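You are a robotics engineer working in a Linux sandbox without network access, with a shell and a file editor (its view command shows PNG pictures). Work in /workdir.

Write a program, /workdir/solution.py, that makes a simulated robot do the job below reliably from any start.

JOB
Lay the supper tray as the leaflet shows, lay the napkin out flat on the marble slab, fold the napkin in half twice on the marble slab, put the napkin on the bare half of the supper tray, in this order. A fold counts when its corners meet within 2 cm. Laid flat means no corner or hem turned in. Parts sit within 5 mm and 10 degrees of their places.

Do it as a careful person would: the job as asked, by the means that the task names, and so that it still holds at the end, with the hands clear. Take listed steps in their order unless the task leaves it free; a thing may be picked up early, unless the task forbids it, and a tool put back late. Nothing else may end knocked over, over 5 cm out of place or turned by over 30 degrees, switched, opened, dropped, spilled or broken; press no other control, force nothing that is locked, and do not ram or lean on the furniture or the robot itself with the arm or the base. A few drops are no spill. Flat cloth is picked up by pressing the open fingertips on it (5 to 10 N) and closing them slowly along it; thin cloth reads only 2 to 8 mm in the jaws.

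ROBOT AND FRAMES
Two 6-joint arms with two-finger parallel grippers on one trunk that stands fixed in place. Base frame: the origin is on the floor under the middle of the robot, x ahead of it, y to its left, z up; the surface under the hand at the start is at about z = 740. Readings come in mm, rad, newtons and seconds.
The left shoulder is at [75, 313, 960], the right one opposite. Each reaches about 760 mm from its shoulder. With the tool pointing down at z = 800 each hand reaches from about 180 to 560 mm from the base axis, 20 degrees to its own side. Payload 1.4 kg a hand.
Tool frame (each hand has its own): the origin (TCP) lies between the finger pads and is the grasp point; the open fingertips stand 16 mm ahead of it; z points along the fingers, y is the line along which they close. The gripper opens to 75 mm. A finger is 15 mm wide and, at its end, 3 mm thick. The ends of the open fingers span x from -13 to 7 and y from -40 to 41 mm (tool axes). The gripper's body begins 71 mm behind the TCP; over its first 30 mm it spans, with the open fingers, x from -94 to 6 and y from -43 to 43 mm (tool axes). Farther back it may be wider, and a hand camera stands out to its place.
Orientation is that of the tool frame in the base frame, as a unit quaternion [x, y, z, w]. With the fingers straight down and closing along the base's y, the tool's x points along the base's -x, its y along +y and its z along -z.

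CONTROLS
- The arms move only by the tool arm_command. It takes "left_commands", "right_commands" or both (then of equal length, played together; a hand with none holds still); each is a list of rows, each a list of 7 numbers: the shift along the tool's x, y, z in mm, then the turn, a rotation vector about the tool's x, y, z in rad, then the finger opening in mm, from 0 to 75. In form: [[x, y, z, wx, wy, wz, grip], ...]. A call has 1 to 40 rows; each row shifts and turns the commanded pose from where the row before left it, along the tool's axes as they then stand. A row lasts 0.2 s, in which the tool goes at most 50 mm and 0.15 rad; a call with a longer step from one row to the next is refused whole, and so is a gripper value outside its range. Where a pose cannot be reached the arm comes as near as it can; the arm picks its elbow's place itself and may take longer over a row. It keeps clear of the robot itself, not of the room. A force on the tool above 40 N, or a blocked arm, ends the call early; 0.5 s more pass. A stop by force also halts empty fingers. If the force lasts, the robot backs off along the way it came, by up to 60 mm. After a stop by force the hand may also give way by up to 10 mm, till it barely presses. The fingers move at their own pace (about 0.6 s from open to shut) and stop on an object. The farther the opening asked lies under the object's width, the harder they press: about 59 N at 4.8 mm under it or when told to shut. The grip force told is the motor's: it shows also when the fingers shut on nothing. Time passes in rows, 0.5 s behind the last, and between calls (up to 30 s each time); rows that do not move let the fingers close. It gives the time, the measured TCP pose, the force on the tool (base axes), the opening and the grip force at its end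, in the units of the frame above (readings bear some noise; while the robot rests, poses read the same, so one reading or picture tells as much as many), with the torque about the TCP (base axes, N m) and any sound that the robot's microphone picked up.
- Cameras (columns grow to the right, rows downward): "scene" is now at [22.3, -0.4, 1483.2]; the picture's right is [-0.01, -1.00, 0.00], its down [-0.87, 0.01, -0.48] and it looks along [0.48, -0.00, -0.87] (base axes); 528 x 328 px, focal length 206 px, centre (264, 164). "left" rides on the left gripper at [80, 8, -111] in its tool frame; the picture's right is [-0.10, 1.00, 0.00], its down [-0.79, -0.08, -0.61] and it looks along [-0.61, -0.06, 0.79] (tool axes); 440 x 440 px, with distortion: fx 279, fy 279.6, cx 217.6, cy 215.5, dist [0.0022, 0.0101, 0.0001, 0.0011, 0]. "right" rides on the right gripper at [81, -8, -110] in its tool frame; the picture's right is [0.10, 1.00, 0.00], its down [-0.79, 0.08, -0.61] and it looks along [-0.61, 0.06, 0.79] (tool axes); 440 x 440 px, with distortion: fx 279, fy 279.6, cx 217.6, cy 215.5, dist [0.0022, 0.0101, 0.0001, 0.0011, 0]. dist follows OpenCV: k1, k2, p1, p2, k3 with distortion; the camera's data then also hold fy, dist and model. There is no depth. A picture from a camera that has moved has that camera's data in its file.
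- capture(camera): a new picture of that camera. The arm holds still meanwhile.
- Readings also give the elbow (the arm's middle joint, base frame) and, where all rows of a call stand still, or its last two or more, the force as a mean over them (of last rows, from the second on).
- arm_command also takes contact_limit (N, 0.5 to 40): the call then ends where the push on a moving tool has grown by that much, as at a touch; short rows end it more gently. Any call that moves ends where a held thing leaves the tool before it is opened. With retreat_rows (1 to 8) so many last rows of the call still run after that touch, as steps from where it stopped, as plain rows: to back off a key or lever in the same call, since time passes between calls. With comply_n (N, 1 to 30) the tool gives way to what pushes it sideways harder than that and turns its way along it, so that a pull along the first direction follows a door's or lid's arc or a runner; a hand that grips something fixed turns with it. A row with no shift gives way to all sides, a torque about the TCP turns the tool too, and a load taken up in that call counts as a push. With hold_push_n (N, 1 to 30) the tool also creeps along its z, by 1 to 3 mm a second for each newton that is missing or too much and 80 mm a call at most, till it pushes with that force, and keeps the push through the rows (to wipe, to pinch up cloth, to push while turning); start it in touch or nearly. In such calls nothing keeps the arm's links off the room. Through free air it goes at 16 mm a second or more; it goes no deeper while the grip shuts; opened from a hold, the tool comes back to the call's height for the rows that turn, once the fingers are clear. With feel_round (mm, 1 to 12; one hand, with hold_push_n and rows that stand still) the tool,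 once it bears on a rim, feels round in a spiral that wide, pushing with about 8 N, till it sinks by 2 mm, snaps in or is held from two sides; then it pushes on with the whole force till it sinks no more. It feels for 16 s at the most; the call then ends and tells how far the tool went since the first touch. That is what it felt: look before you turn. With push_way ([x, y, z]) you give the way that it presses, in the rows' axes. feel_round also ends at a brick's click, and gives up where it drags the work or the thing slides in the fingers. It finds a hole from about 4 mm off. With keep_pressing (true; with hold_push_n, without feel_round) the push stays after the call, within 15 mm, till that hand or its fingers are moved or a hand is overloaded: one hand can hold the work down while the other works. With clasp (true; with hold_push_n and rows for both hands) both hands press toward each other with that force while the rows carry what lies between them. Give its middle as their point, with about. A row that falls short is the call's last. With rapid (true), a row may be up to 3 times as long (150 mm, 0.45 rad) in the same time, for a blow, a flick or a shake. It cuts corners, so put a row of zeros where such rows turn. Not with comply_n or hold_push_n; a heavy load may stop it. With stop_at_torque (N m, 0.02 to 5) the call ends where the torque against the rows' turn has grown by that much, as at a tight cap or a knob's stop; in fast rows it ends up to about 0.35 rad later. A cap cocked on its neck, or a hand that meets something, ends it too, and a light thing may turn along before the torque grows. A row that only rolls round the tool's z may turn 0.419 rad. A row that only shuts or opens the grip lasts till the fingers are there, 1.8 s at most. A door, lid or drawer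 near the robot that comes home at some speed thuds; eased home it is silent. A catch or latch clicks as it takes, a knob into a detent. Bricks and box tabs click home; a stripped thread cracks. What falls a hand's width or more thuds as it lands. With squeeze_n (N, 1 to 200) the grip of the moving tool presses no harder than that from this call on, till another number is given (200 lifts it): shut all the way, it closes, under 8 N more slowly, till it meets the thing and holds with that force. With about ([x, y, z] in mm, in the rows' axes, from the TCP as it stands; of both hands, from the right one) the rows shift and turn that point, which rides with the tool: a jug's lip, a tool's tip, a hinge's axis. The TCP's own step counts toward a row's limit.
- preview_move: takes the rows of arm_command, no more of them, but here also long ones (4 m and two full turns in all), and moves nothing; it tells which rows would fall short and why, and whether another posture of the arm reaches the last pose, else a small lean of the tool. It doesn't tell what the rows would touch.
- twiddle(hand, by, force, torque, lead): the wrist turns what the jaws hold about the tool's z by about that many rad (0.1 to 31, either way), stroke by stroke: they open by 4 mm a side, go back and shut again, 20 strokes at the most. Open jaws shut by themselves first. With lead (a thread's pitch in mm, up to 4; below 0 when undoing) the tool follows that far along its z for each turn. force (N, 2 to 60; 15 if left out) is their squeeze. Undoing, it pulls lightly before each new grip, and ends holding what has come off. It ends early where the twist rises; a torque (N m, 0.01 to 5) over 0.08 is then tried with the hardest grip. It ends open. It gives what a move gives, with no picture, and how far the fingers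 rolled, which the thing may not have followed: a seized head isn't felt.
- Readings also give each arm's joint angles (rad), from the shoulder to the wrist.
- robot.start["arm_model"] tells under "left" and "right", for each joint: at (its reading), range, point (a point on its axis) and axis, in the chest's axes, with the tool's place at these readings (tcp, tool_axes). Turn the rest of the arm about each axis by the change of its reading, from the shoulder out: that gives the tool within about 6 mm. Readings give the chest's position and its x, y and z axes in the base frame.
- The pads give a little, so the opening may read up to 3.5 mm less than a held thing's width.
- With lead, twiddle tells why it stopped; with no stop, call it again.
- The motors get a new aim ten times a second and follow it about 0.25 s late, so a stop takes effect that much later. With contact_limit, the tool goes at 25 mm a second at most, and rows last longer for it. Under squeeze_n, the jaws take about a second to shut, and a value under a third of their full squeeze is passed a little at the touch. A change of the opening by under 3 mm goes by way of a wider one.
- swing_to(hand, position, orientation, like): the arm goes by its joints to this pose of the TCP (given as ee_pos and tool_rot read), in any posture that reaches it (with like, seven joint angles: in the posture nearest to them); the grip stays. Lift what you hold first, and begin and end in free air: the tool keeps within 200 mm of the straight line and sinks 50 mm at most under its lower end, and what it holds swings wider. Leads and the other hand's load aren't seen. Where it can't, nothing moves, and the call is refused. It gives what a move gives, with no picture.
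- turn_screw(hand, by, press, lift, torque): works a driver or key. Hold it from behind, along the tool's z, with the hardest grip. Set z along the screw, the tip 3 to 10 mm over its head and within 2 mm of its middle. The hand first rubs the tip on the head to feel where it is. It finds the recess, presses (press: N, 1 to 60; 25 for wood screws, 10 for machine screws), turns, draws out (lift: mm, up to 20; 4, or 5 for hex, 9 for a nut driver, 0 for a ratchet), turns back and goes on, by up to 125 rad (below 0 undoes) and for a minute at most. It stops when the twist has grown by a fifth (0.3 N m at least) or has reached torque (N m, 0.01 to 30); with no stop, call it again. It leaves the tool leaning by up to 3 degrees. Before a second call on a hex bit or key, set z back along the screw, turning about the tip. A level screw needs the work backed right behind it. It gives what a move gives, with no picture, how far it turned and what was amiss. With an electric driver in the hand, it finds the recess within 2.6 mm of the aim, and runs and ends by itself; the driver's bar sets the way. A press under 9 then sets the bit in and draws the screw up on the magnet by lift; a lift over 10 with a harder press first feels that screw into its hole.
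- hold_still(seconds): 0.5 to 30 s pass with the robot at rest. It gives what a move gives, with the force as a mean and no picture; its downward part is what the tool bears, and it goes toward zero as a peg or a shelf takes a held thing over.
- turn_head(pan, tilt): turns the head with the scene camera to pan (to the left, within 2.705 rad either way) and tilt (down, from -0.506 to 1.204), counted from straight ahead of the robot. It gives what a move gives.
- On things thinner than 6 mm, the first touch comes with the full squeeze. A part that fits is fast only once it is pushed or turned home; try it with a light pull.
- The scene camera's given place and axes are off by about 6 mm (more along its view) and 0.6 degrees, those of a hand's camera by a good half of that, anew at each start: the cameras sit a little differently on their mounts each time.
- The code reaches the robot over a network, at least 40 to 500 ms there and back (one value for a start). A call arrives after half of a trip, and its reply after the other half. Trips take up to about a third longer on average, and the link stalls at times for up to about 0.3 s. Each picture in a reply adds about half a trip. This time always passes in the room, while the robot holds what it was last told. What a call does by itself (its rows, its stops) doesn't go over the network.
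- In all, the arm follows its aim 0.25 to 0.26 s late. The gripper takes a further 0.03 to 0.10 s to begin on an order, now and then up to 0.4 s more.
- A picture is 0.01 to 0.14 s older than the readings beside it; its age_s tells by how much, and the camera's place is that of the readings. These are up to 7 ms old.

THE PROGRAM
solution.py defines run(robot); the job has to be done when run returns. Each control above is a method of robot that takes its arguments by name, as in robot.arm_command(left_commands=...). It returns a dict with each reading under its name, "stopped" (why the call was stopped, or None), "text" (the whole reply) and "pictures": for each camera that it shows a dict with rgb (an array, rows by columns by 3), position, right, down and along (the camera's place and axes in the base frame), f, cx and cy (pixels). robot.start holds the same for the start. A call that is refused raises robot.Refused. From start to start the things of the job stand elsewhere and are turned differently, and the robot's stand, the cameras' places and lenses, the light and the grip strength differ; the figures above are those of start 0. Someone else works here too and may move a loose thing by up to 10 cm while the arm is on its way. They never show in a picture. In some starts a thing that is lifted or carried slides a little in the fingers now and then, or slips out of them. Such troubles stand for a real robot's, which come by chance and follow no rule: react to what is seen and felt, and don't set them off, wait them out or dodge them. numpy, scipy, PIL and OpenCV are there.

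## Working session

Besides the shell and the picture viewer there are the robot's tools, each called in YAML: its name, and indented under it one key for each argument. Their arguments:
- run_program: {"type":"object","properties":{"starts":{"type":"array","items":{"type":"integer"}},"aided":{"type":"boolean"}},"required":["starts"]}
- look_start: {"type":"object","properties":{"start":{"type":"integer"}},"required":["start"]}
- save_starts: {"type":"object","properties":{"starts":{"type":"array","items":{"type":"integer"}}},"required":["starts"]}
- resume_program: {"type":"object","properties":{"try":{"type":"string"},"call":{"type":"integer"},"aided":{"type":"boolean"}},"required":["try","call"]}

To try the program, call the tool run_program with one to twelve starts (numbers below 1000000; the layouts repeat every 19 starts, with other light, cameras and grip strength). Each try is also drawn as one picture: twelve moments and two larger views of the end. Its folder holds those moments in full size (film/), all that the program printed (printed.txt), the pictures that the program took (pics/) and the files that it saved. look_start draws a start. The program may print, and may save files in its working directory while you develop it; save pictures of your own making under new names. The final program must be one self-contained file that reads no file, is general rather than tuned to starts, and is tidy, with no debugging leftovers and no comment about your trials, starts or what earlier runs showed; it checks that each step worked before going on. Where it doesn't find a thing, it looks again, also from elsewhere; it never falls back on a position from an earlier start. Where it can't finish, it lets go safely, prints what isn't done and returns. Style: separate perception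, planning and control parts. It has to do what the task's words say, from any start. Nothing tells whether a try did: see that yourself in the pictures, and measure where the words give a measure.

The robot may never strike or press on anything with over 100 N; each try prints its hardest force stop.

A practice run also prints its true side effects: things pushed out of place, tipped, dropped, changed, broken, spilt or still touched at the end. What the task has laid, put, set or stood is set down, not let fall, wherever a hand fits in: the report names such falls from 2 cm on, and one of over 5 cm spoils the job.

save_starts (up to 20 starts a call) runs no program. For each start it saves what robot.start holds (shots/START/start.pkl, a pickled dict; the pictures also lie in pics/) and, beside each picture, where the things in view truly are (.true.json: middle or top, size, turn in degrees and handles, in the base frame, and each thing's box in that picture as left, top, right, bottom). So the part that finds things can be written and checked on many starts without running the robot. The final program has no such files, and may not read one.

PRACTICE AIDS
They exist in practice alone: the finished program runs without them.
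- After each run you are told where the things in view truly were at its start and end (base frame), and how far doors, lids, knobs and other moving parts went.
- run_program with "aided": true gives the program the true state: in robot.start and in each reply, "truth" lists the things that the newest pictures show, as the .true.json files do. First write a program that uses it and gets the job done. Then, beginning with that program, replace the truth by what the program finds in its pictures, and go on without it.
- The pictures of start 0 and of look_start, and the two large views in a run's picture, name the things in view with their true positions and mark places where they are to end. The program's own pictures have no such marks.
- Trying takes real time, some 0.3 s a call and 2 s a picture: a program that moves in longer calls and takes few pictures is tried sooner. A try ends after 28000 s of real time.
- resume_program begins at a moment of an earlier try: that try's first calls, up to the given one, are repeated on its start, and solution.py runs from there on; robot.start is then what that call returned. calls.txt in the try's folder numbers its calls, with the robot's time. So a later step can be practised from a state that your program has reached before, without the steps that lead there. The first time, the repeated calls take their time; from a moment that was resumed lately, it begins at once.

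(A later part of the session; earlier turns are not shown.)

run_program:
  starts: [287,288,292,293,306,307,311,312,325,326,330,331]
  aided: true

```text
start 287: the program ran to its end; ended at 980 s after 382 calls; force stops 0; side effects: none; picture: runs/047_start287/film.png
truly, at the start (base frame, mm): pudding cup middle [499.0, 589.0, 767.0], turned 72.0 degrees; cream bottle middle [296.0, 707.0, 790.0], turned -2.0 degrees; cinnamon shaker middle [398.0, 713.0, 769.0], turned -132.0 degrees; pudding spoon middle [219.0, 666.0, 765.0], turned -108.0 degrees; napkin middle [332.0, 313.0, 758.0], its own corners [[353.0, 391.0, 741.0], [363.0, 266.0, 741.0], [296.0, 211.0, 741.0], [219.0, 359.0, 741.0]], 32% lying open; bare half of the supper tray top [286.0, 0.0, 748.0], turned -90.0 degrees; supper tray middle [350.0, 0.0, 752.0], turned -90.0 degrees; serving board middle [309.0, 633.0, 750.0], turned -108.0 degrees
truly, at the end (base frame, mm): pudding cup middle [499.0, 589.0, 767.0], turned 72.0 degrees; cream bottle middle [296.0, 707.0, 790.0], turned -2.0 degrees; cinnamon shaker middle [398.0, 713.0, 769.0], turned -132.0 degrees; pudding spoon middle [219.0, 666.0, 765.0], turned -108.0 degrees; napkin middle [285.0, 38.0, 752.0], its own corners [[337.0, 115.0, 748.0], [345.0, 80.0, 764.0], [323.0, 116.0, 776.0], [342.0, 115.0, 749.0]], 27% lying open; marble slab top [365.0, 330.0, 740.0], turned -90.0 degrees; bare half of the supper tray top [285.0, 8.0, 748.0], turned -90.0 degrees
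truly, parts that move: left lid clip turns from 0 (shut) to 70 (open) degrees: 70 at the start, 70 to 70 on the way, 70 at the end; little cooker dial turns from 0 (shut) to 180 (open) degrees: 0 at the start, 0 to 0 on the way, 0 at the end
real time 1518 cpu 39 MB 474

start 288: the program ran to its end; ended at 535 s after 236 calls; force stops 0; side effects: none; picture: runs/047_start288/film.png
truly, at the start (base frame, mm): pudding cup middle [571.0, 608.0, 767.0], turned 56.0 degrees; cream bottle middle [408.0, 746.0, 759.0], turned -171.0 degrees; cinnamon shaker middle [337.0, 726.0, 755.0], turned 12.0 degrees; pudding spoon middle [305.0, 595.0, 765.0], turned -79.0 degrees; napkin middle [382.0, 313.0, 758.0], its own corners [[403.0, 391.0, 741.0], [413.0, 266.0, 741.0], [347.0, 211.0, 741.0], [270.0, 359.0, 741.0]], 32% lying open; bare half of the supper tray top [336.0, 0.0, 748.0], turned -90.0 degrees; supper tray middle [400.0, 0.0, 752.0], turned -90.0 degrees; serving board middle [399.0, 609.0, 750.0], turned -79.0 degrees; coaster middle [325.0, -395.0, 743.0], turned -90.0 degrees
truly, at the end (base frame, mm): pudding cup middle [571.0, 608.0, 767.0], turned 56.0 degrees; cream bottle middle [408.0, 746.0, 759.0], turned -171.0 degrees; cinnamon shaker middle [337.0, 726.0, 755.0], turned 12.0 degrees; napkin middle [418.0, 402.0, 748.0], its own corners [[453.0, 471.0, 741.0], [465.0, 463.0, 741.0], [437.0, 439.0, 769.0], [457.0, 438.0, 780.0]], 23% lying open; marble slab top [415.0, 330.0, 740.0], turned -90.0 degrees; left lid clip middle [435.0, -510.0, 833.0], turned to 70.0 degrees (shut 0.0, open 70.0); coaster middle [325.0, -395.0, 743.0], turned -90.0 degrees; daisy pitcher middle [475.0, -398.0, 800.0], turned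 -90.0 degrees; supper tray leaflet middle [726.0, 229.0, 873.0], turned -80.0 degrees; little cooker dial middle [333.0, -620.0, 777.0], turned to 0.0 degrees (shut 0.0, open 180.0); little crock middle [435.0, -620.0, 811.0], turned -90.0 degrees; supper tray middle [386.0, -12.0, 752.0], turned -86.0 degrees; little slow cooker middle [407.0, -620.0, 788.0], turned -90.0 degrees; serving board middle [399.0, 609.0, 750.0], turned -79.0 degrees; right lid clip middle [435.0, -730.0, 833.0], turned to 70.0 degrees (shut 0.0, open 70.0)
truly, parts that move: left lid clip turns from 0 (shut) to 70 (open) degrees: 70 at the start, 70 to 70 on the way, 70 at the end; right lid clip turns from 0 (shut) to 70 (open) degrees: 70 at the start, 70 to 70 on the way, 70 at the end; little cooker dial turns from 0 (shut) to 180 (open) degrees: 0 at the start, 0 to 0 on the way, 0 at the end
CRASH Trouble('NOT FOLDED')
real time 881 cpu 26 MB 468

start 292: the program ran to its end; ended at 695 s after 313 calls; force stops 0; side effects: none; picture: runs/047_start292/film.png
truly, at the start (base frame, mm): pudding cup middle [439.0, 498.0, 777.0], turned -133.0 degrees; cream bottle middle [298.0, 679.0, 780.0], turned -99.0 degrees; cinnamon shaker middle [463.0, 596.0, 779.0], turned 175.0 degrees; pudding spoon middle [234.0, 567.0, 765.0], turned -92.0 degrees; napkin middle [332.0, 263.0, 758.0], its own corners [[353.0, 341.0, 741.0], [363.0, 216.0, 741.0], [296.0, 161.0, 741.0], [219.0, 309.0, 741.0]], 32% lying open; marble slab top [365.0, 280.0, 740.0], turned -90.0 degrees; bare half of the supper tray top [286.0, -50.0, 748.0], turned -90.0 degrees; supper tray middle [350.0, -50.0, 752.0], turned -90.0 degrees; serving board middle [328.0, 559.0, 750.0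], turned -92.0 degrees
truly, at the end (base frame, mm): pudding cup middle [515.0, 504.0, 768.0], turned -89.0 degrees; cream bottle middle [298.0, 679.0, 780.0], turned -99.0 degrees; cinnamon shaker middle [463.0, 596.0, 779.0], turned 175.0 degrees; pudding spoon middle [234.0, 567.0, 765.0], turned -92.0 degrees; napkin middle [294.0, -57.0, 752.0], its own corners [[359.0, 10.0, 751.0], [367.0, 8.0, 749.0], [336.0, 35.0, 749.0], [347.0, 23.0, 759.0]], 26% lying open; marble slab top [365.0, 280.0, 740.0], turned -90.0 degrees
truly, parts that move: left lid clip turns from 0 (shut) to 70 (open) degrees: 70 at the start, 70 to 70 on the way, 70 at the end; right lid clip turns from 0 (shut) to 70 (open) degrees: 70 at the start, 70 to 70 on the way, 70 at the end; little cooker dial turns from 0 (shut) to 180 (open) degrees: 0 at the start, 0 to 0 on the way, 0 at the end
real time 1077 cpu 30 MB 498

start 293: the program ran to its end; ended at 709 s after 280 calls; force stops 0; side effects: none; picture: runs/047_start293/film.png
truly, at the start (base frame, mm): pudding cup middle [359.0, 544.0, 767.0], turned 29.0 degrees; cream bottle middle [171.0, 486.0, 780.0], turned -166.0 degrees; cinnamon shaker middle [448.0, 401.0, 779.0], turned -92.0 degrees; pudding spoon middle [257.0, 385.0, 765.0], turned -85.0 degrees; napkin middle [332.0, 113.0, 758.0], its own corners [[353.0, 191.0, 741.0], [363.0, 66.0, 741.0], [297.0, 11.0, 741.0], [220.0, 159.0, 741.0]], 32% lying open; marble slab top [365.0, 130.0, 740.0], turned -90.0 degrees; bare half of the supper tray top [286.0, -200.0, 748.0], turned -90.0 degrees; serving board middle [352.0, 391.0, 750.0], turned -85.0 degrees; supper tray middle [350.0, -200.0, 752.0], turned -90.0 degrees
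truly, at the end (base frame, mm): pudding cup middle [359.0, 544.0, 767.0], turned 29.0 degrees; cream bottle middle [171.0, 486.0, 780.0], turned -166.0 degrees; cinnamon shaker middle [448.0, 401.0, 779.0], turned -92.0 degrees; pudding spoon middle [257.0, 385.0, 765.0], turned -85.0 degrees; napkin middle [303.0, -190.0, 754.0], its own corners [[351.0, -125.0, 749.0], [349.0, -124.0, 749.0], [371.0, -115.0, 749.0], [332.0, -93.0, 749.0]], 25% lying open; marble slab top [365.0, 130.0, 740.0], turned -90.0 degrees; bare half of the supper tray top [286.0, -199.0, 748.0], turned -90.0 degrees
truly, parts that move: left lid clip turns from 0 (shut) to 70 (open) degrees: 70 at the start, 70 to 70 on the way, 70 at the end
real time 1091 cpu 29 MB 512

start 306: the program ran to its end; ended at 586 s after 241 calls; force stops 0; side effects: none; picture: runs/047_start306/film.png
truly, at the start (base frame, mm): pudding cup middle [499.0, 589.0, 767.0], turned 72.0 degrees; cream bottle middle [296.0, 707.0, 790.0], turned -2.0 degrees; cinnamon shaker middle [398.0, 713.0, 769.0], turned -132.0 degrees; pudding spoon middle [219.0, 666.0, 765.0], turned -108.0 degrees; napkin middle [332.0, 313.0, 758.0], its own corners [[353.0, 391.0, 741.0], [363.0, 266.0, 741.0], [296.0, 211.0, 741.0], [219.0, 359.0, 741.0]], 32% lying open; bare half of the supper tray top [286.0, 0.0, 748.0], turned -90.0 degrees; supper tray middle [350.0, 0.0, 752.0], turned -90.0 degrees; serving board middle [309.0, 633.0, 750.0], turned -108.0 degrees
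truly, at the end (base frame, mm): pudding cup middle [499.0, 589.0, 767.0], turned 72.0 degrees; cream bottle middle [296.0, 707.0, 790.0], turned -2.0 degrees; cinnamon shaker middle [398.0, 713.0, 769.0], turned -132.0 degrees; pudding spoon middle [219.0, 666.0, 765.0], turned -108.0 degrees; napkin middle [288.0, 35.0, 752.0], its own corners [[340.0, 113.0, 749.0], [344.0, 113.0, 749.0], [331.0, 124.0, 762.0], [340.0, 92.0, 756.0]], 26% lying open; marble slab top [365.0, 330.0, 740.0], turned -90.0 degrees; bare half of the supper tray top [286.0, 7.0, 748.0], turned -90.0 degrees
truly, parts that move: left lid clip turns from 0 (shut) to 70 (open) degrees: 70 at the start, 70 to 70 on the way, 70 at the end; little cooker dial turns from 0 (shut) to 180 (open) degrees: 0 at the start, 0 to 0 on the way, 0 at the end
real time 921 cpu 26 MB 507

start 307: the program ran to its end; ended at 396 s after 170 calls; force stops 0; side effects: none; picture: runs/047_start307/film.png
truly, at the start (base frame, mm): pudding cup middle [571.0, 608.0, 767.0], turned 56.0 degrees; cream bottle middle [408.0, 746.0, 759.0], turned -171.0 degrees; cinnamon shaker middle [336.0, 726.0, 755.0], turned 12.0 degrees; pudding spoon middle [304.0, 595.0, 765.0], turned -79.0 degrees; napkin middle [382.0, 313.0, 758.0], its own corners [[403.0, 391.0, 741.0], [413.0, 266.0, 741.0], [346.0, 211.0, 741.0], [269.0, 359.0, 741.0]], 32% lying open; marble slab top [415.0, 330.0, 740.0], turned -90.0 degrees; bare half of the supper tray top [336.0, 0.0, 748.0], turned -90.0 degrees; supper tray middle [400.0, 0.0, 752.0], turned -90.0 degrees; serving board middle [398.0, 609.0, 750.0], turned -79.0 degrees
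truly, at the end (base frame, mm): pudding cup middle [571.0, 608.0, 767.0], turned 56.0 degrees; cream bottle middle [408.0, 746.0, 759.0], turned -171.0 degrees; cinnamon shaker middle [336.0, 726.0, 755.0], turned 12.0 degrees; pudding spoon middle [304.0, 595.0, 765.0], turned -79.0 degrees; napkin middle [382.0, 276.0, 744.0], its own corners [[424.0, 422.0, 743.0], [432.0, 428.0, 741.0], [481.0, 152.0, 750.0], [450.0, 153.0, 755.0]], 48% lying open; marble slab top [415.0, 330.0, 740.0], turned -90.0 degrees; bare half of the supper tray top [336.0, 0.0, 748.0], turned -90.0 degrees; left lid clip middle [435.0, -509.0, 833.0], turned to 70.0 degrees (shut 0.0, open 70.0); coaster middle [325.0, -395.0, 743.0], turned -90.0 degrees; daisy pitcher middle [475.0, -398.0, 800.0], turned -90.0 degrees; little cooker dial middle [333.0, -620.0, 777.0], turned to 0.0 degrees (shut 0.0, open 180.0); little crock middle [435.0, -620.0, 811.0], turned -90.0 degrees; little slow cooker middle [407.0, -620.0, 788.0], turned -90.0 degrees; supper tray middle [400.0, 0.0, 752.0], turned -90.0 degrees; right lid clip middle [435.0, -730.0, 833.0], turned to 70.0 degrees (shut 0.0, open 70.0); serving board middle [398.0, 609.0, 750.0], turned -79.0 degrees
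truly, parts that move: left lid clip turns from 0 (shut) to 70 (open) degrees: 70 at the start, 70 to 70 on the way, 70 at the end; right lid clip turns from 0 (shut) to 70 (open) degrees: 70 at the start, 70 to 70 on the way, 70 at the end; little cooker dial turns from 0 (shut) to 180 (open) degrees: 0 at the start, 0 to 0 on the way, 0 at the end
CRASH Trouble('NOT FOLDED')
real time 585 cpu 21 MB 466

start 311: the program ran to its end; ended at 617 s after 270 calls; force stops 0; side effects: none; picture: runs/047_start311/film.png
truly, at the start (base frame, mm): pudding cup middle [439.0, 497.0, 777.0], turned -133.0 degrees; cream bottle middle [298.0, 679.0, 780.0], turned -99.0 degrees; cinnamon shaker middle [463.0, 595.0, 779.0], turned 175.0 degrees; pudding spoon middle [234.0, 567.0, 765.0], turned -93.0 degrees; napkin middle [332.0, 263.0, 758.0], its own corners [[353.0, 341.0, 741.0], [363.0, 216.0, 741.0], [297.0, 161.0, 741.0], [220.0, 309.0, 741.0]], 32% lying open; marble slab top [365.0, 280.0, 740.0], turned -90.0 degrees; bare half of the supper tray top [286.0, -50.0, 748.0], turned -90.0 degrees; supper tray middle [350.0, -50.0, 752.0], turned -90.0 degrees; serving board middle [329.0, 559.0, 750.0], turned -93.0 degrees
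truly, at the end (base frame, mm): pudding cup middle [515.0, 504.0, 767.0], turned -90.0 degrees; cream bottle middle [298.0, 679.0, 780.0], turned -99.0 degrees; cinnamon shaker middle [462.0, 596.0, 779.0], turned 171.0 degrees; pudding spoon middle [234.0, 567.0, 765.0], turned -93.0 degrees; napkin middle [292.0, -57.0, 752.0], its own corners [[349.0, 16.0, 749.0], [355.0, 10.0, 749.0], [360.0, 14.0, 749.0], [368.0, 8.0, 749.0]], 26% lying open; marble slab top [365.0, 280.0, 740.0], turned -90.0 degrees
truly, parts that move: left lid clip turns from 0 (shut) to 70 (open) degrees: 70 at the start, 70 to 70 on the way, 70 at the end; little cooker dial turns from 0 (shut) to 180 (open) degrees: 0 at the start, 0 to 0 on the way, 0 at the end
real time 993 cpu 28 MB 473

start 312: the program ran to its end; ended at 898 s after 336 calls; force stops 0; side effects: none; picture: runs/047_start312/film.png
truly, at the start (base frame, mm): pudding cup middle [359.0, 544.0, 767.0], turned 29.0 degrees; cinnamon shaker middle [448.0, 401.0, 779.0], turned -92.0 degrees; pudding spoon middle [257.0, 385.0, 765.0], turned -85.0 degrees; napkin middle [332.0, 113.0, 758.0], its own corners [[353.0, 191.0, 741.0], [363.0, 66.0, 741.0], [297.0, 11.0, 741.0], [220.0, 159.0, 741.0]], 32% lying open; marble slab top [365.0, 130.0, 740.0], turned -90.0 degrees; bare half of the supper tray top [286.0, -200.0, 748.0], turned -90.0 degrees; supper tray middle [350.0, -200.0, 752.0], turned -90.0 degrees; serving board middle [352.0, 391.0, 750.0], turned -85.0 degrees
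truly, at the end (base frame, mm): cinnamon shaker middle [448.0, 401.0, 779.0], turned -92.0 degrees; pudding spoon middle [257.0, 385.0, 765.0], turned -85.0 degrees; napkin middle [292.0, -218.0, 753.0], its own corners [[375.0, -171.0, 749.0], [380.0, -178.0, 765.0], [387.0, -183.0, 759.0], [379.0, -171.0, 750.0]], 25% lying open; marble slab top [365.0, 130.0, 740.0], turned -90.0 degrees; bare half of the supper tray top [286.0, -200.0, 748.0], turned -90.0 degrees
truly, parts that move: left lid clip turns from 0 (shut) to 70 (open) degrees: 70 at the start, 70 to 70 on the way, 70 at the end
real time 1278 cpu 36 MB 500

start 325: the program ran to its end; ended at 717 s after 313 calls; force stops 0; side effects: none; picture: runs/047_start325/film.png
truly, at the start (base frame, mm): pudding cup middle [499.0, 589.0, 767.0], turned 72.0 degrees; cream bottle middle [296.0, 707.0, 790.0], turned -2.0 degrees; cinnamon shaker middle [398.0, 713.0, 769.0], turned -132.0 degrees; pudding spoon middle [219.0, 666.0, 765.0], turned -108.0 degrees; napkin middle [332.0, 313.0, 758.0], its own corners [[353.0, 391.0, 741.0], [363.0, 266.0, 741.0], [296.0, 211.0, 741.0], [219.0, 359.0, 741.0]], 32% lying open; marble slab top [365.0, 330.0, 740.0], turned -90.0 degrees; bare half of the supper tray top [286.0, 0.0, 748.0], turned -90.0 degrees; supper tray middle [350.0, 0.0, 752.0], turned -90.0 degrees; serving board middle [309.0, 633.0, 750.0], turned -108.0 degrees
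truly, at the end (base frame, mm): pudding cup middle [499.0, 589.0, 767.0], turned 72.0 degrees; cream bottle middle [296.0, 707.0, 790.0], turned -2.0 degrees; cinnamon shaker middle [398.0, 713.0, 769.0], turned -132.0 degrees; pudding spoon middle [219.0, 666.0, 765.0], turned -108.0 degrees; napkin middle [273.0, 38.0, 752.0], its own corners [[319.0, 113.0, 749.0], [305.0, 113.0, 750.0], [311.0, 119.0, 775.0], [331.0, 63.0, 753.0]], 25% lying open; marble slab top [365.0, 330.0, 740.0], turned -90.0 degrees; bare half of the supper tray top [285.0, 6.0, 748.0], turned -90.0 degrees
truly, parts that move: left lid clip turns from 0 (shut) to 70 (open) degrees: 70 at the start, 70 to 70 on the way, 70 at the end; little cooker dial turns from 0 (shut) to 180 (open) degrees: 0 at the start, 0 to 0 on the way, 0 at the end
real time 1179 cpu 31 MB 476

start 326: the program ran to its end; ended at 456 s after 191 calls; force stops 0; side effects: none; picture: runs/047_start326/film.png
truly, at the start (base frame, mm): pudding cup middle [571.0, 608.0, 767.0], turned 56.0 degrees; cream bottle middle [408.0, 746.0, 759.0], turned -171.0 degrees; cinnamon shaker middle [337.0, 726.0, 755.0], turned 12.0 degrees; pudding spoon middle [305.0, 595.0, 765.0], turned -79.0 degrees; napkin middle [382.0, 313.0, 758.0], its own corners [[403.0, 391.0, 741.0], [413.0, 266.0, 741.0], [347.0, 211.0, 741.0], [270.0, 359.0, 741.0]], 32% lying open; bare half of the supper tray top [336.0, 0.0, 748.0], turned -90.0 degrees; supper tray middle [400.0, 0.0, 752.0], turned -90.0 degrees; serving board middle [399.0, 609.0, 750.0], turned -79.0 degrees
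truly, at the end (base frame, mm): pudding cup middle [571.0, 608.0, 767.0], turned 56.0 degrees; cream bottle middle [408.0, 746.0, 759.0], turned -171.0 degrees; cinnamon shaker middle [337.0, 726.0, 755.0], turned 12.0 degrees; pudding spoon middle [305.0, 595.0, 765.0], turned -79.0 degrees; napkin middle [345.0, -5.0, 752.0], its own corners [[412.0, 58.0, 749.0], [428.0, 52.0, 749.0], [426.0, 53.0, 760.0], [423.0, 43.0, 757.0]], 25% lying open; marble slab top [415.0, 330.0, 740.0], turned -90.0 degrees; bare half of the supper tray top [336.0, 0.0, 748.0], turned -90.0 degrees
truly, parts that move: left lid clip turns from 0 (shut) to 70 (open) degrees: 70 at the start, 70 to 70 on the way, 70 at the end; right lid clip turns from 0 (shut) to 70 (open) degrees: 70 at the start, 70 to 70 on the way, 70 at the end; little cooker dial turns from 0 (shut) to 180 (open) degrees: 0 at the start, 0 to 0 on the way, 0 at the end
real time 769 cpu 24 MB 511

start 330: the program ran to its end; ended at 548 s after 229 calls; force stops 0; side effects: none; picture: runs/047_start330/film.png
truly, at the start (base frame, mm): pudding cup middle [439.0, 498.0, 777.0], turned -133.0 degrees; cream bottle middle [298.0, 679.0, 780.0], turned -99.0 degrees; cinnamon shaker middle [463.0, 596.0, 779.0], turned 175.0 degrees; pudding spoon middle [234.0, 567.0, 765.0], turned -92.0 degrees; napkin middle [332.0, 263.0, 758.0], its own corners [[353.0, 341.0, 741.0], [363.0, 216.0, 741.0], [296.0, 161.0, 741.0], [219.0, 309.0, 741.0]], 32% lying open; marble slab top [365.0, 280.0, 740.0], turned -90.0 degrees; bare half of the supper tray top [286.0, -50.0, 748.0], turned -90.0 degrees; supper tray middle [350.0, -50.0, 752.0], turned -90.0 degrees; serving board middle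 [328.0, 559.0, 750.0], turned -92.0 degrees
truly, at the end (base frame, mm): pudding cup middle [513.0, 500.0, 768.0], turned -92.0 degrees; napkin middle [270.0, -38.0, 753.0], its own corners [[323.0, 54.0, 753.0], [311.0, 49.0, 752.0], [300.0, 47.0, 756.0], [330.0, 30.0, 750.0]], 27% lying open; marble slab top [365.0, 280.0, 740.0], turned -90.0 degrees; bare half of the supper tray top [286.0, -50.0, 748.0], turned -90.0 degrees
truly, parts that move: left lid clip turns from 0 (shut) to 70 (open) degrees: 70 at the start, 70 to 70 on the way, 70 at the end; little cooker dial turns from 0 (shut) to 180 (open) degrees: 0 at the start, 0 to 0 on the way, 0 at the end
real time 879 cpu 25 MB 469

start 331: the program ran to its end; ended at 671 s after 266 calls; force stops 0; side effects: none; picture: runs/047_start331/film.png
truly, at the start (base frame, mm): pudding cup middle [359.0, 544.0, 767.0], turned 29.0 degrees; cinnamon shaker middle [448.0, 400.0, 779.0], turned -92.0 degrees; pudding spoon middle [258.0, 385.0, 765.0], turned -85.0 degrees; napkin middle [332.0, 113.0, 758.0], its own corners [[353.0, 191.0, 741.0], [363.0, 66.0, 741.0], [297.0, 11.0, 741.0], [220.0, 159.0, 741.0]], 32% lying open; marble slab top [365.0, 130.0, 740.0], turned -90.0 degrees; bare half of the supper tray top [286.0, -200.0, 748.0], turned -90.0 degrees; serving board middle [352.0, 391.0, 750.0], turned -85.0 degrees; supper tray middle [350.0, -200.0, 752.0], turned -90.0 degrees
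truly, at the end (base frame, mm): pudding cup middle [359.0, 544.0, 767.0], turned 29.0 degrees; cream bottle middle [171.0, 486.0, 780.0], turned -167.0 degrees; cinnamon shaker middle [448.0, 400.0, 779.0], turned -92.0 degrees; pudding spoon middle [258.0, 385.0, 765.0], turned -85.0 degrees; napkin middle [289.0, -196.0, 752.0], its own corners [[362.0, -121.0, 754.0], [351.0, -124.0, 751.0], [342.0, -118.0, 752.0], [355.0, -134.0, 752.0]], 25% lying open; marble slab top [365.0, 130.0, 740.0], turned -90.0 degrees; bare half of the supper tray top [286.0, -200.0, 748.0], turned -90.0 degrees
truly, parts that move: left lid clip turns from 0 (shut) to 70 (open) degrees: 70 at the start, 70 to 70 on the way, 70 at the end
real time 959 cpu 28 MB 512
```

```bash
cd /workdir; ls dev; wc -l dev/p*.py
```

```text
ba.py
bundle.py
cache.py
devlog.py
ed.py
f1.py
fake.py
fake2.py
fit.py
fit2.py
fl.py
g.sh
kin0.py
lag.py
land.py
lays.py
lg.py
ov.py
oz.py
p0_geometry.py
p1_views.py
p2_things.py
p3_napkin.py
p4_planning.py
p5_a_itemplan.py
p5_clothplan.py
p6_control.py
p7_hands.py
p8_items.py
p9_cloth.py
p9z_job.py
pv.py
pz.py
reg.py
reg2.py
rel.py
resid.py
sets.py
st.py
stiff.py
stops.py
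sv.py
t_drag.py
t_even.py
t_find.py
t_gap.py
t_hold.py
t_items.py
t_mot.py
t_mot2.py
t_plan.py
t_plan2.py
t_prof.py
t_seat.py
t_table.py
t_top.py
t_top2.py
t_top3.py
t_tray.py
t_tray2.py
t_ver.py
t_ver2.py
vw.py
wp.py
wq.py
x_base.py
x_cal.py
x_close.py
x_cloth.py
x_clothlib.py
x_f2.py
x_full.py
x_items.py
x_lib2.py
x_meas.py
x_pin.py
x_prev.py
x_shuf.py
   284 dev/p0_geometry.py
   271 dev/p1_views.py
   325 dev/p2_things.py
   214 dev/p3_napkin.py
   127 dev/p4_planning.py
    89 dev/p5_a_itemplan.py
   110 dev/p5_clothplan.py
   178 dev/p6_control.py
   178 dev/p7_hands.py
   242 dev/p8_items.py
   311 dev/p9_cloth.py
    57 dev/p9z_job.py
    14 dev/pv.py
    21 dev/pz.py
  2421 total
```

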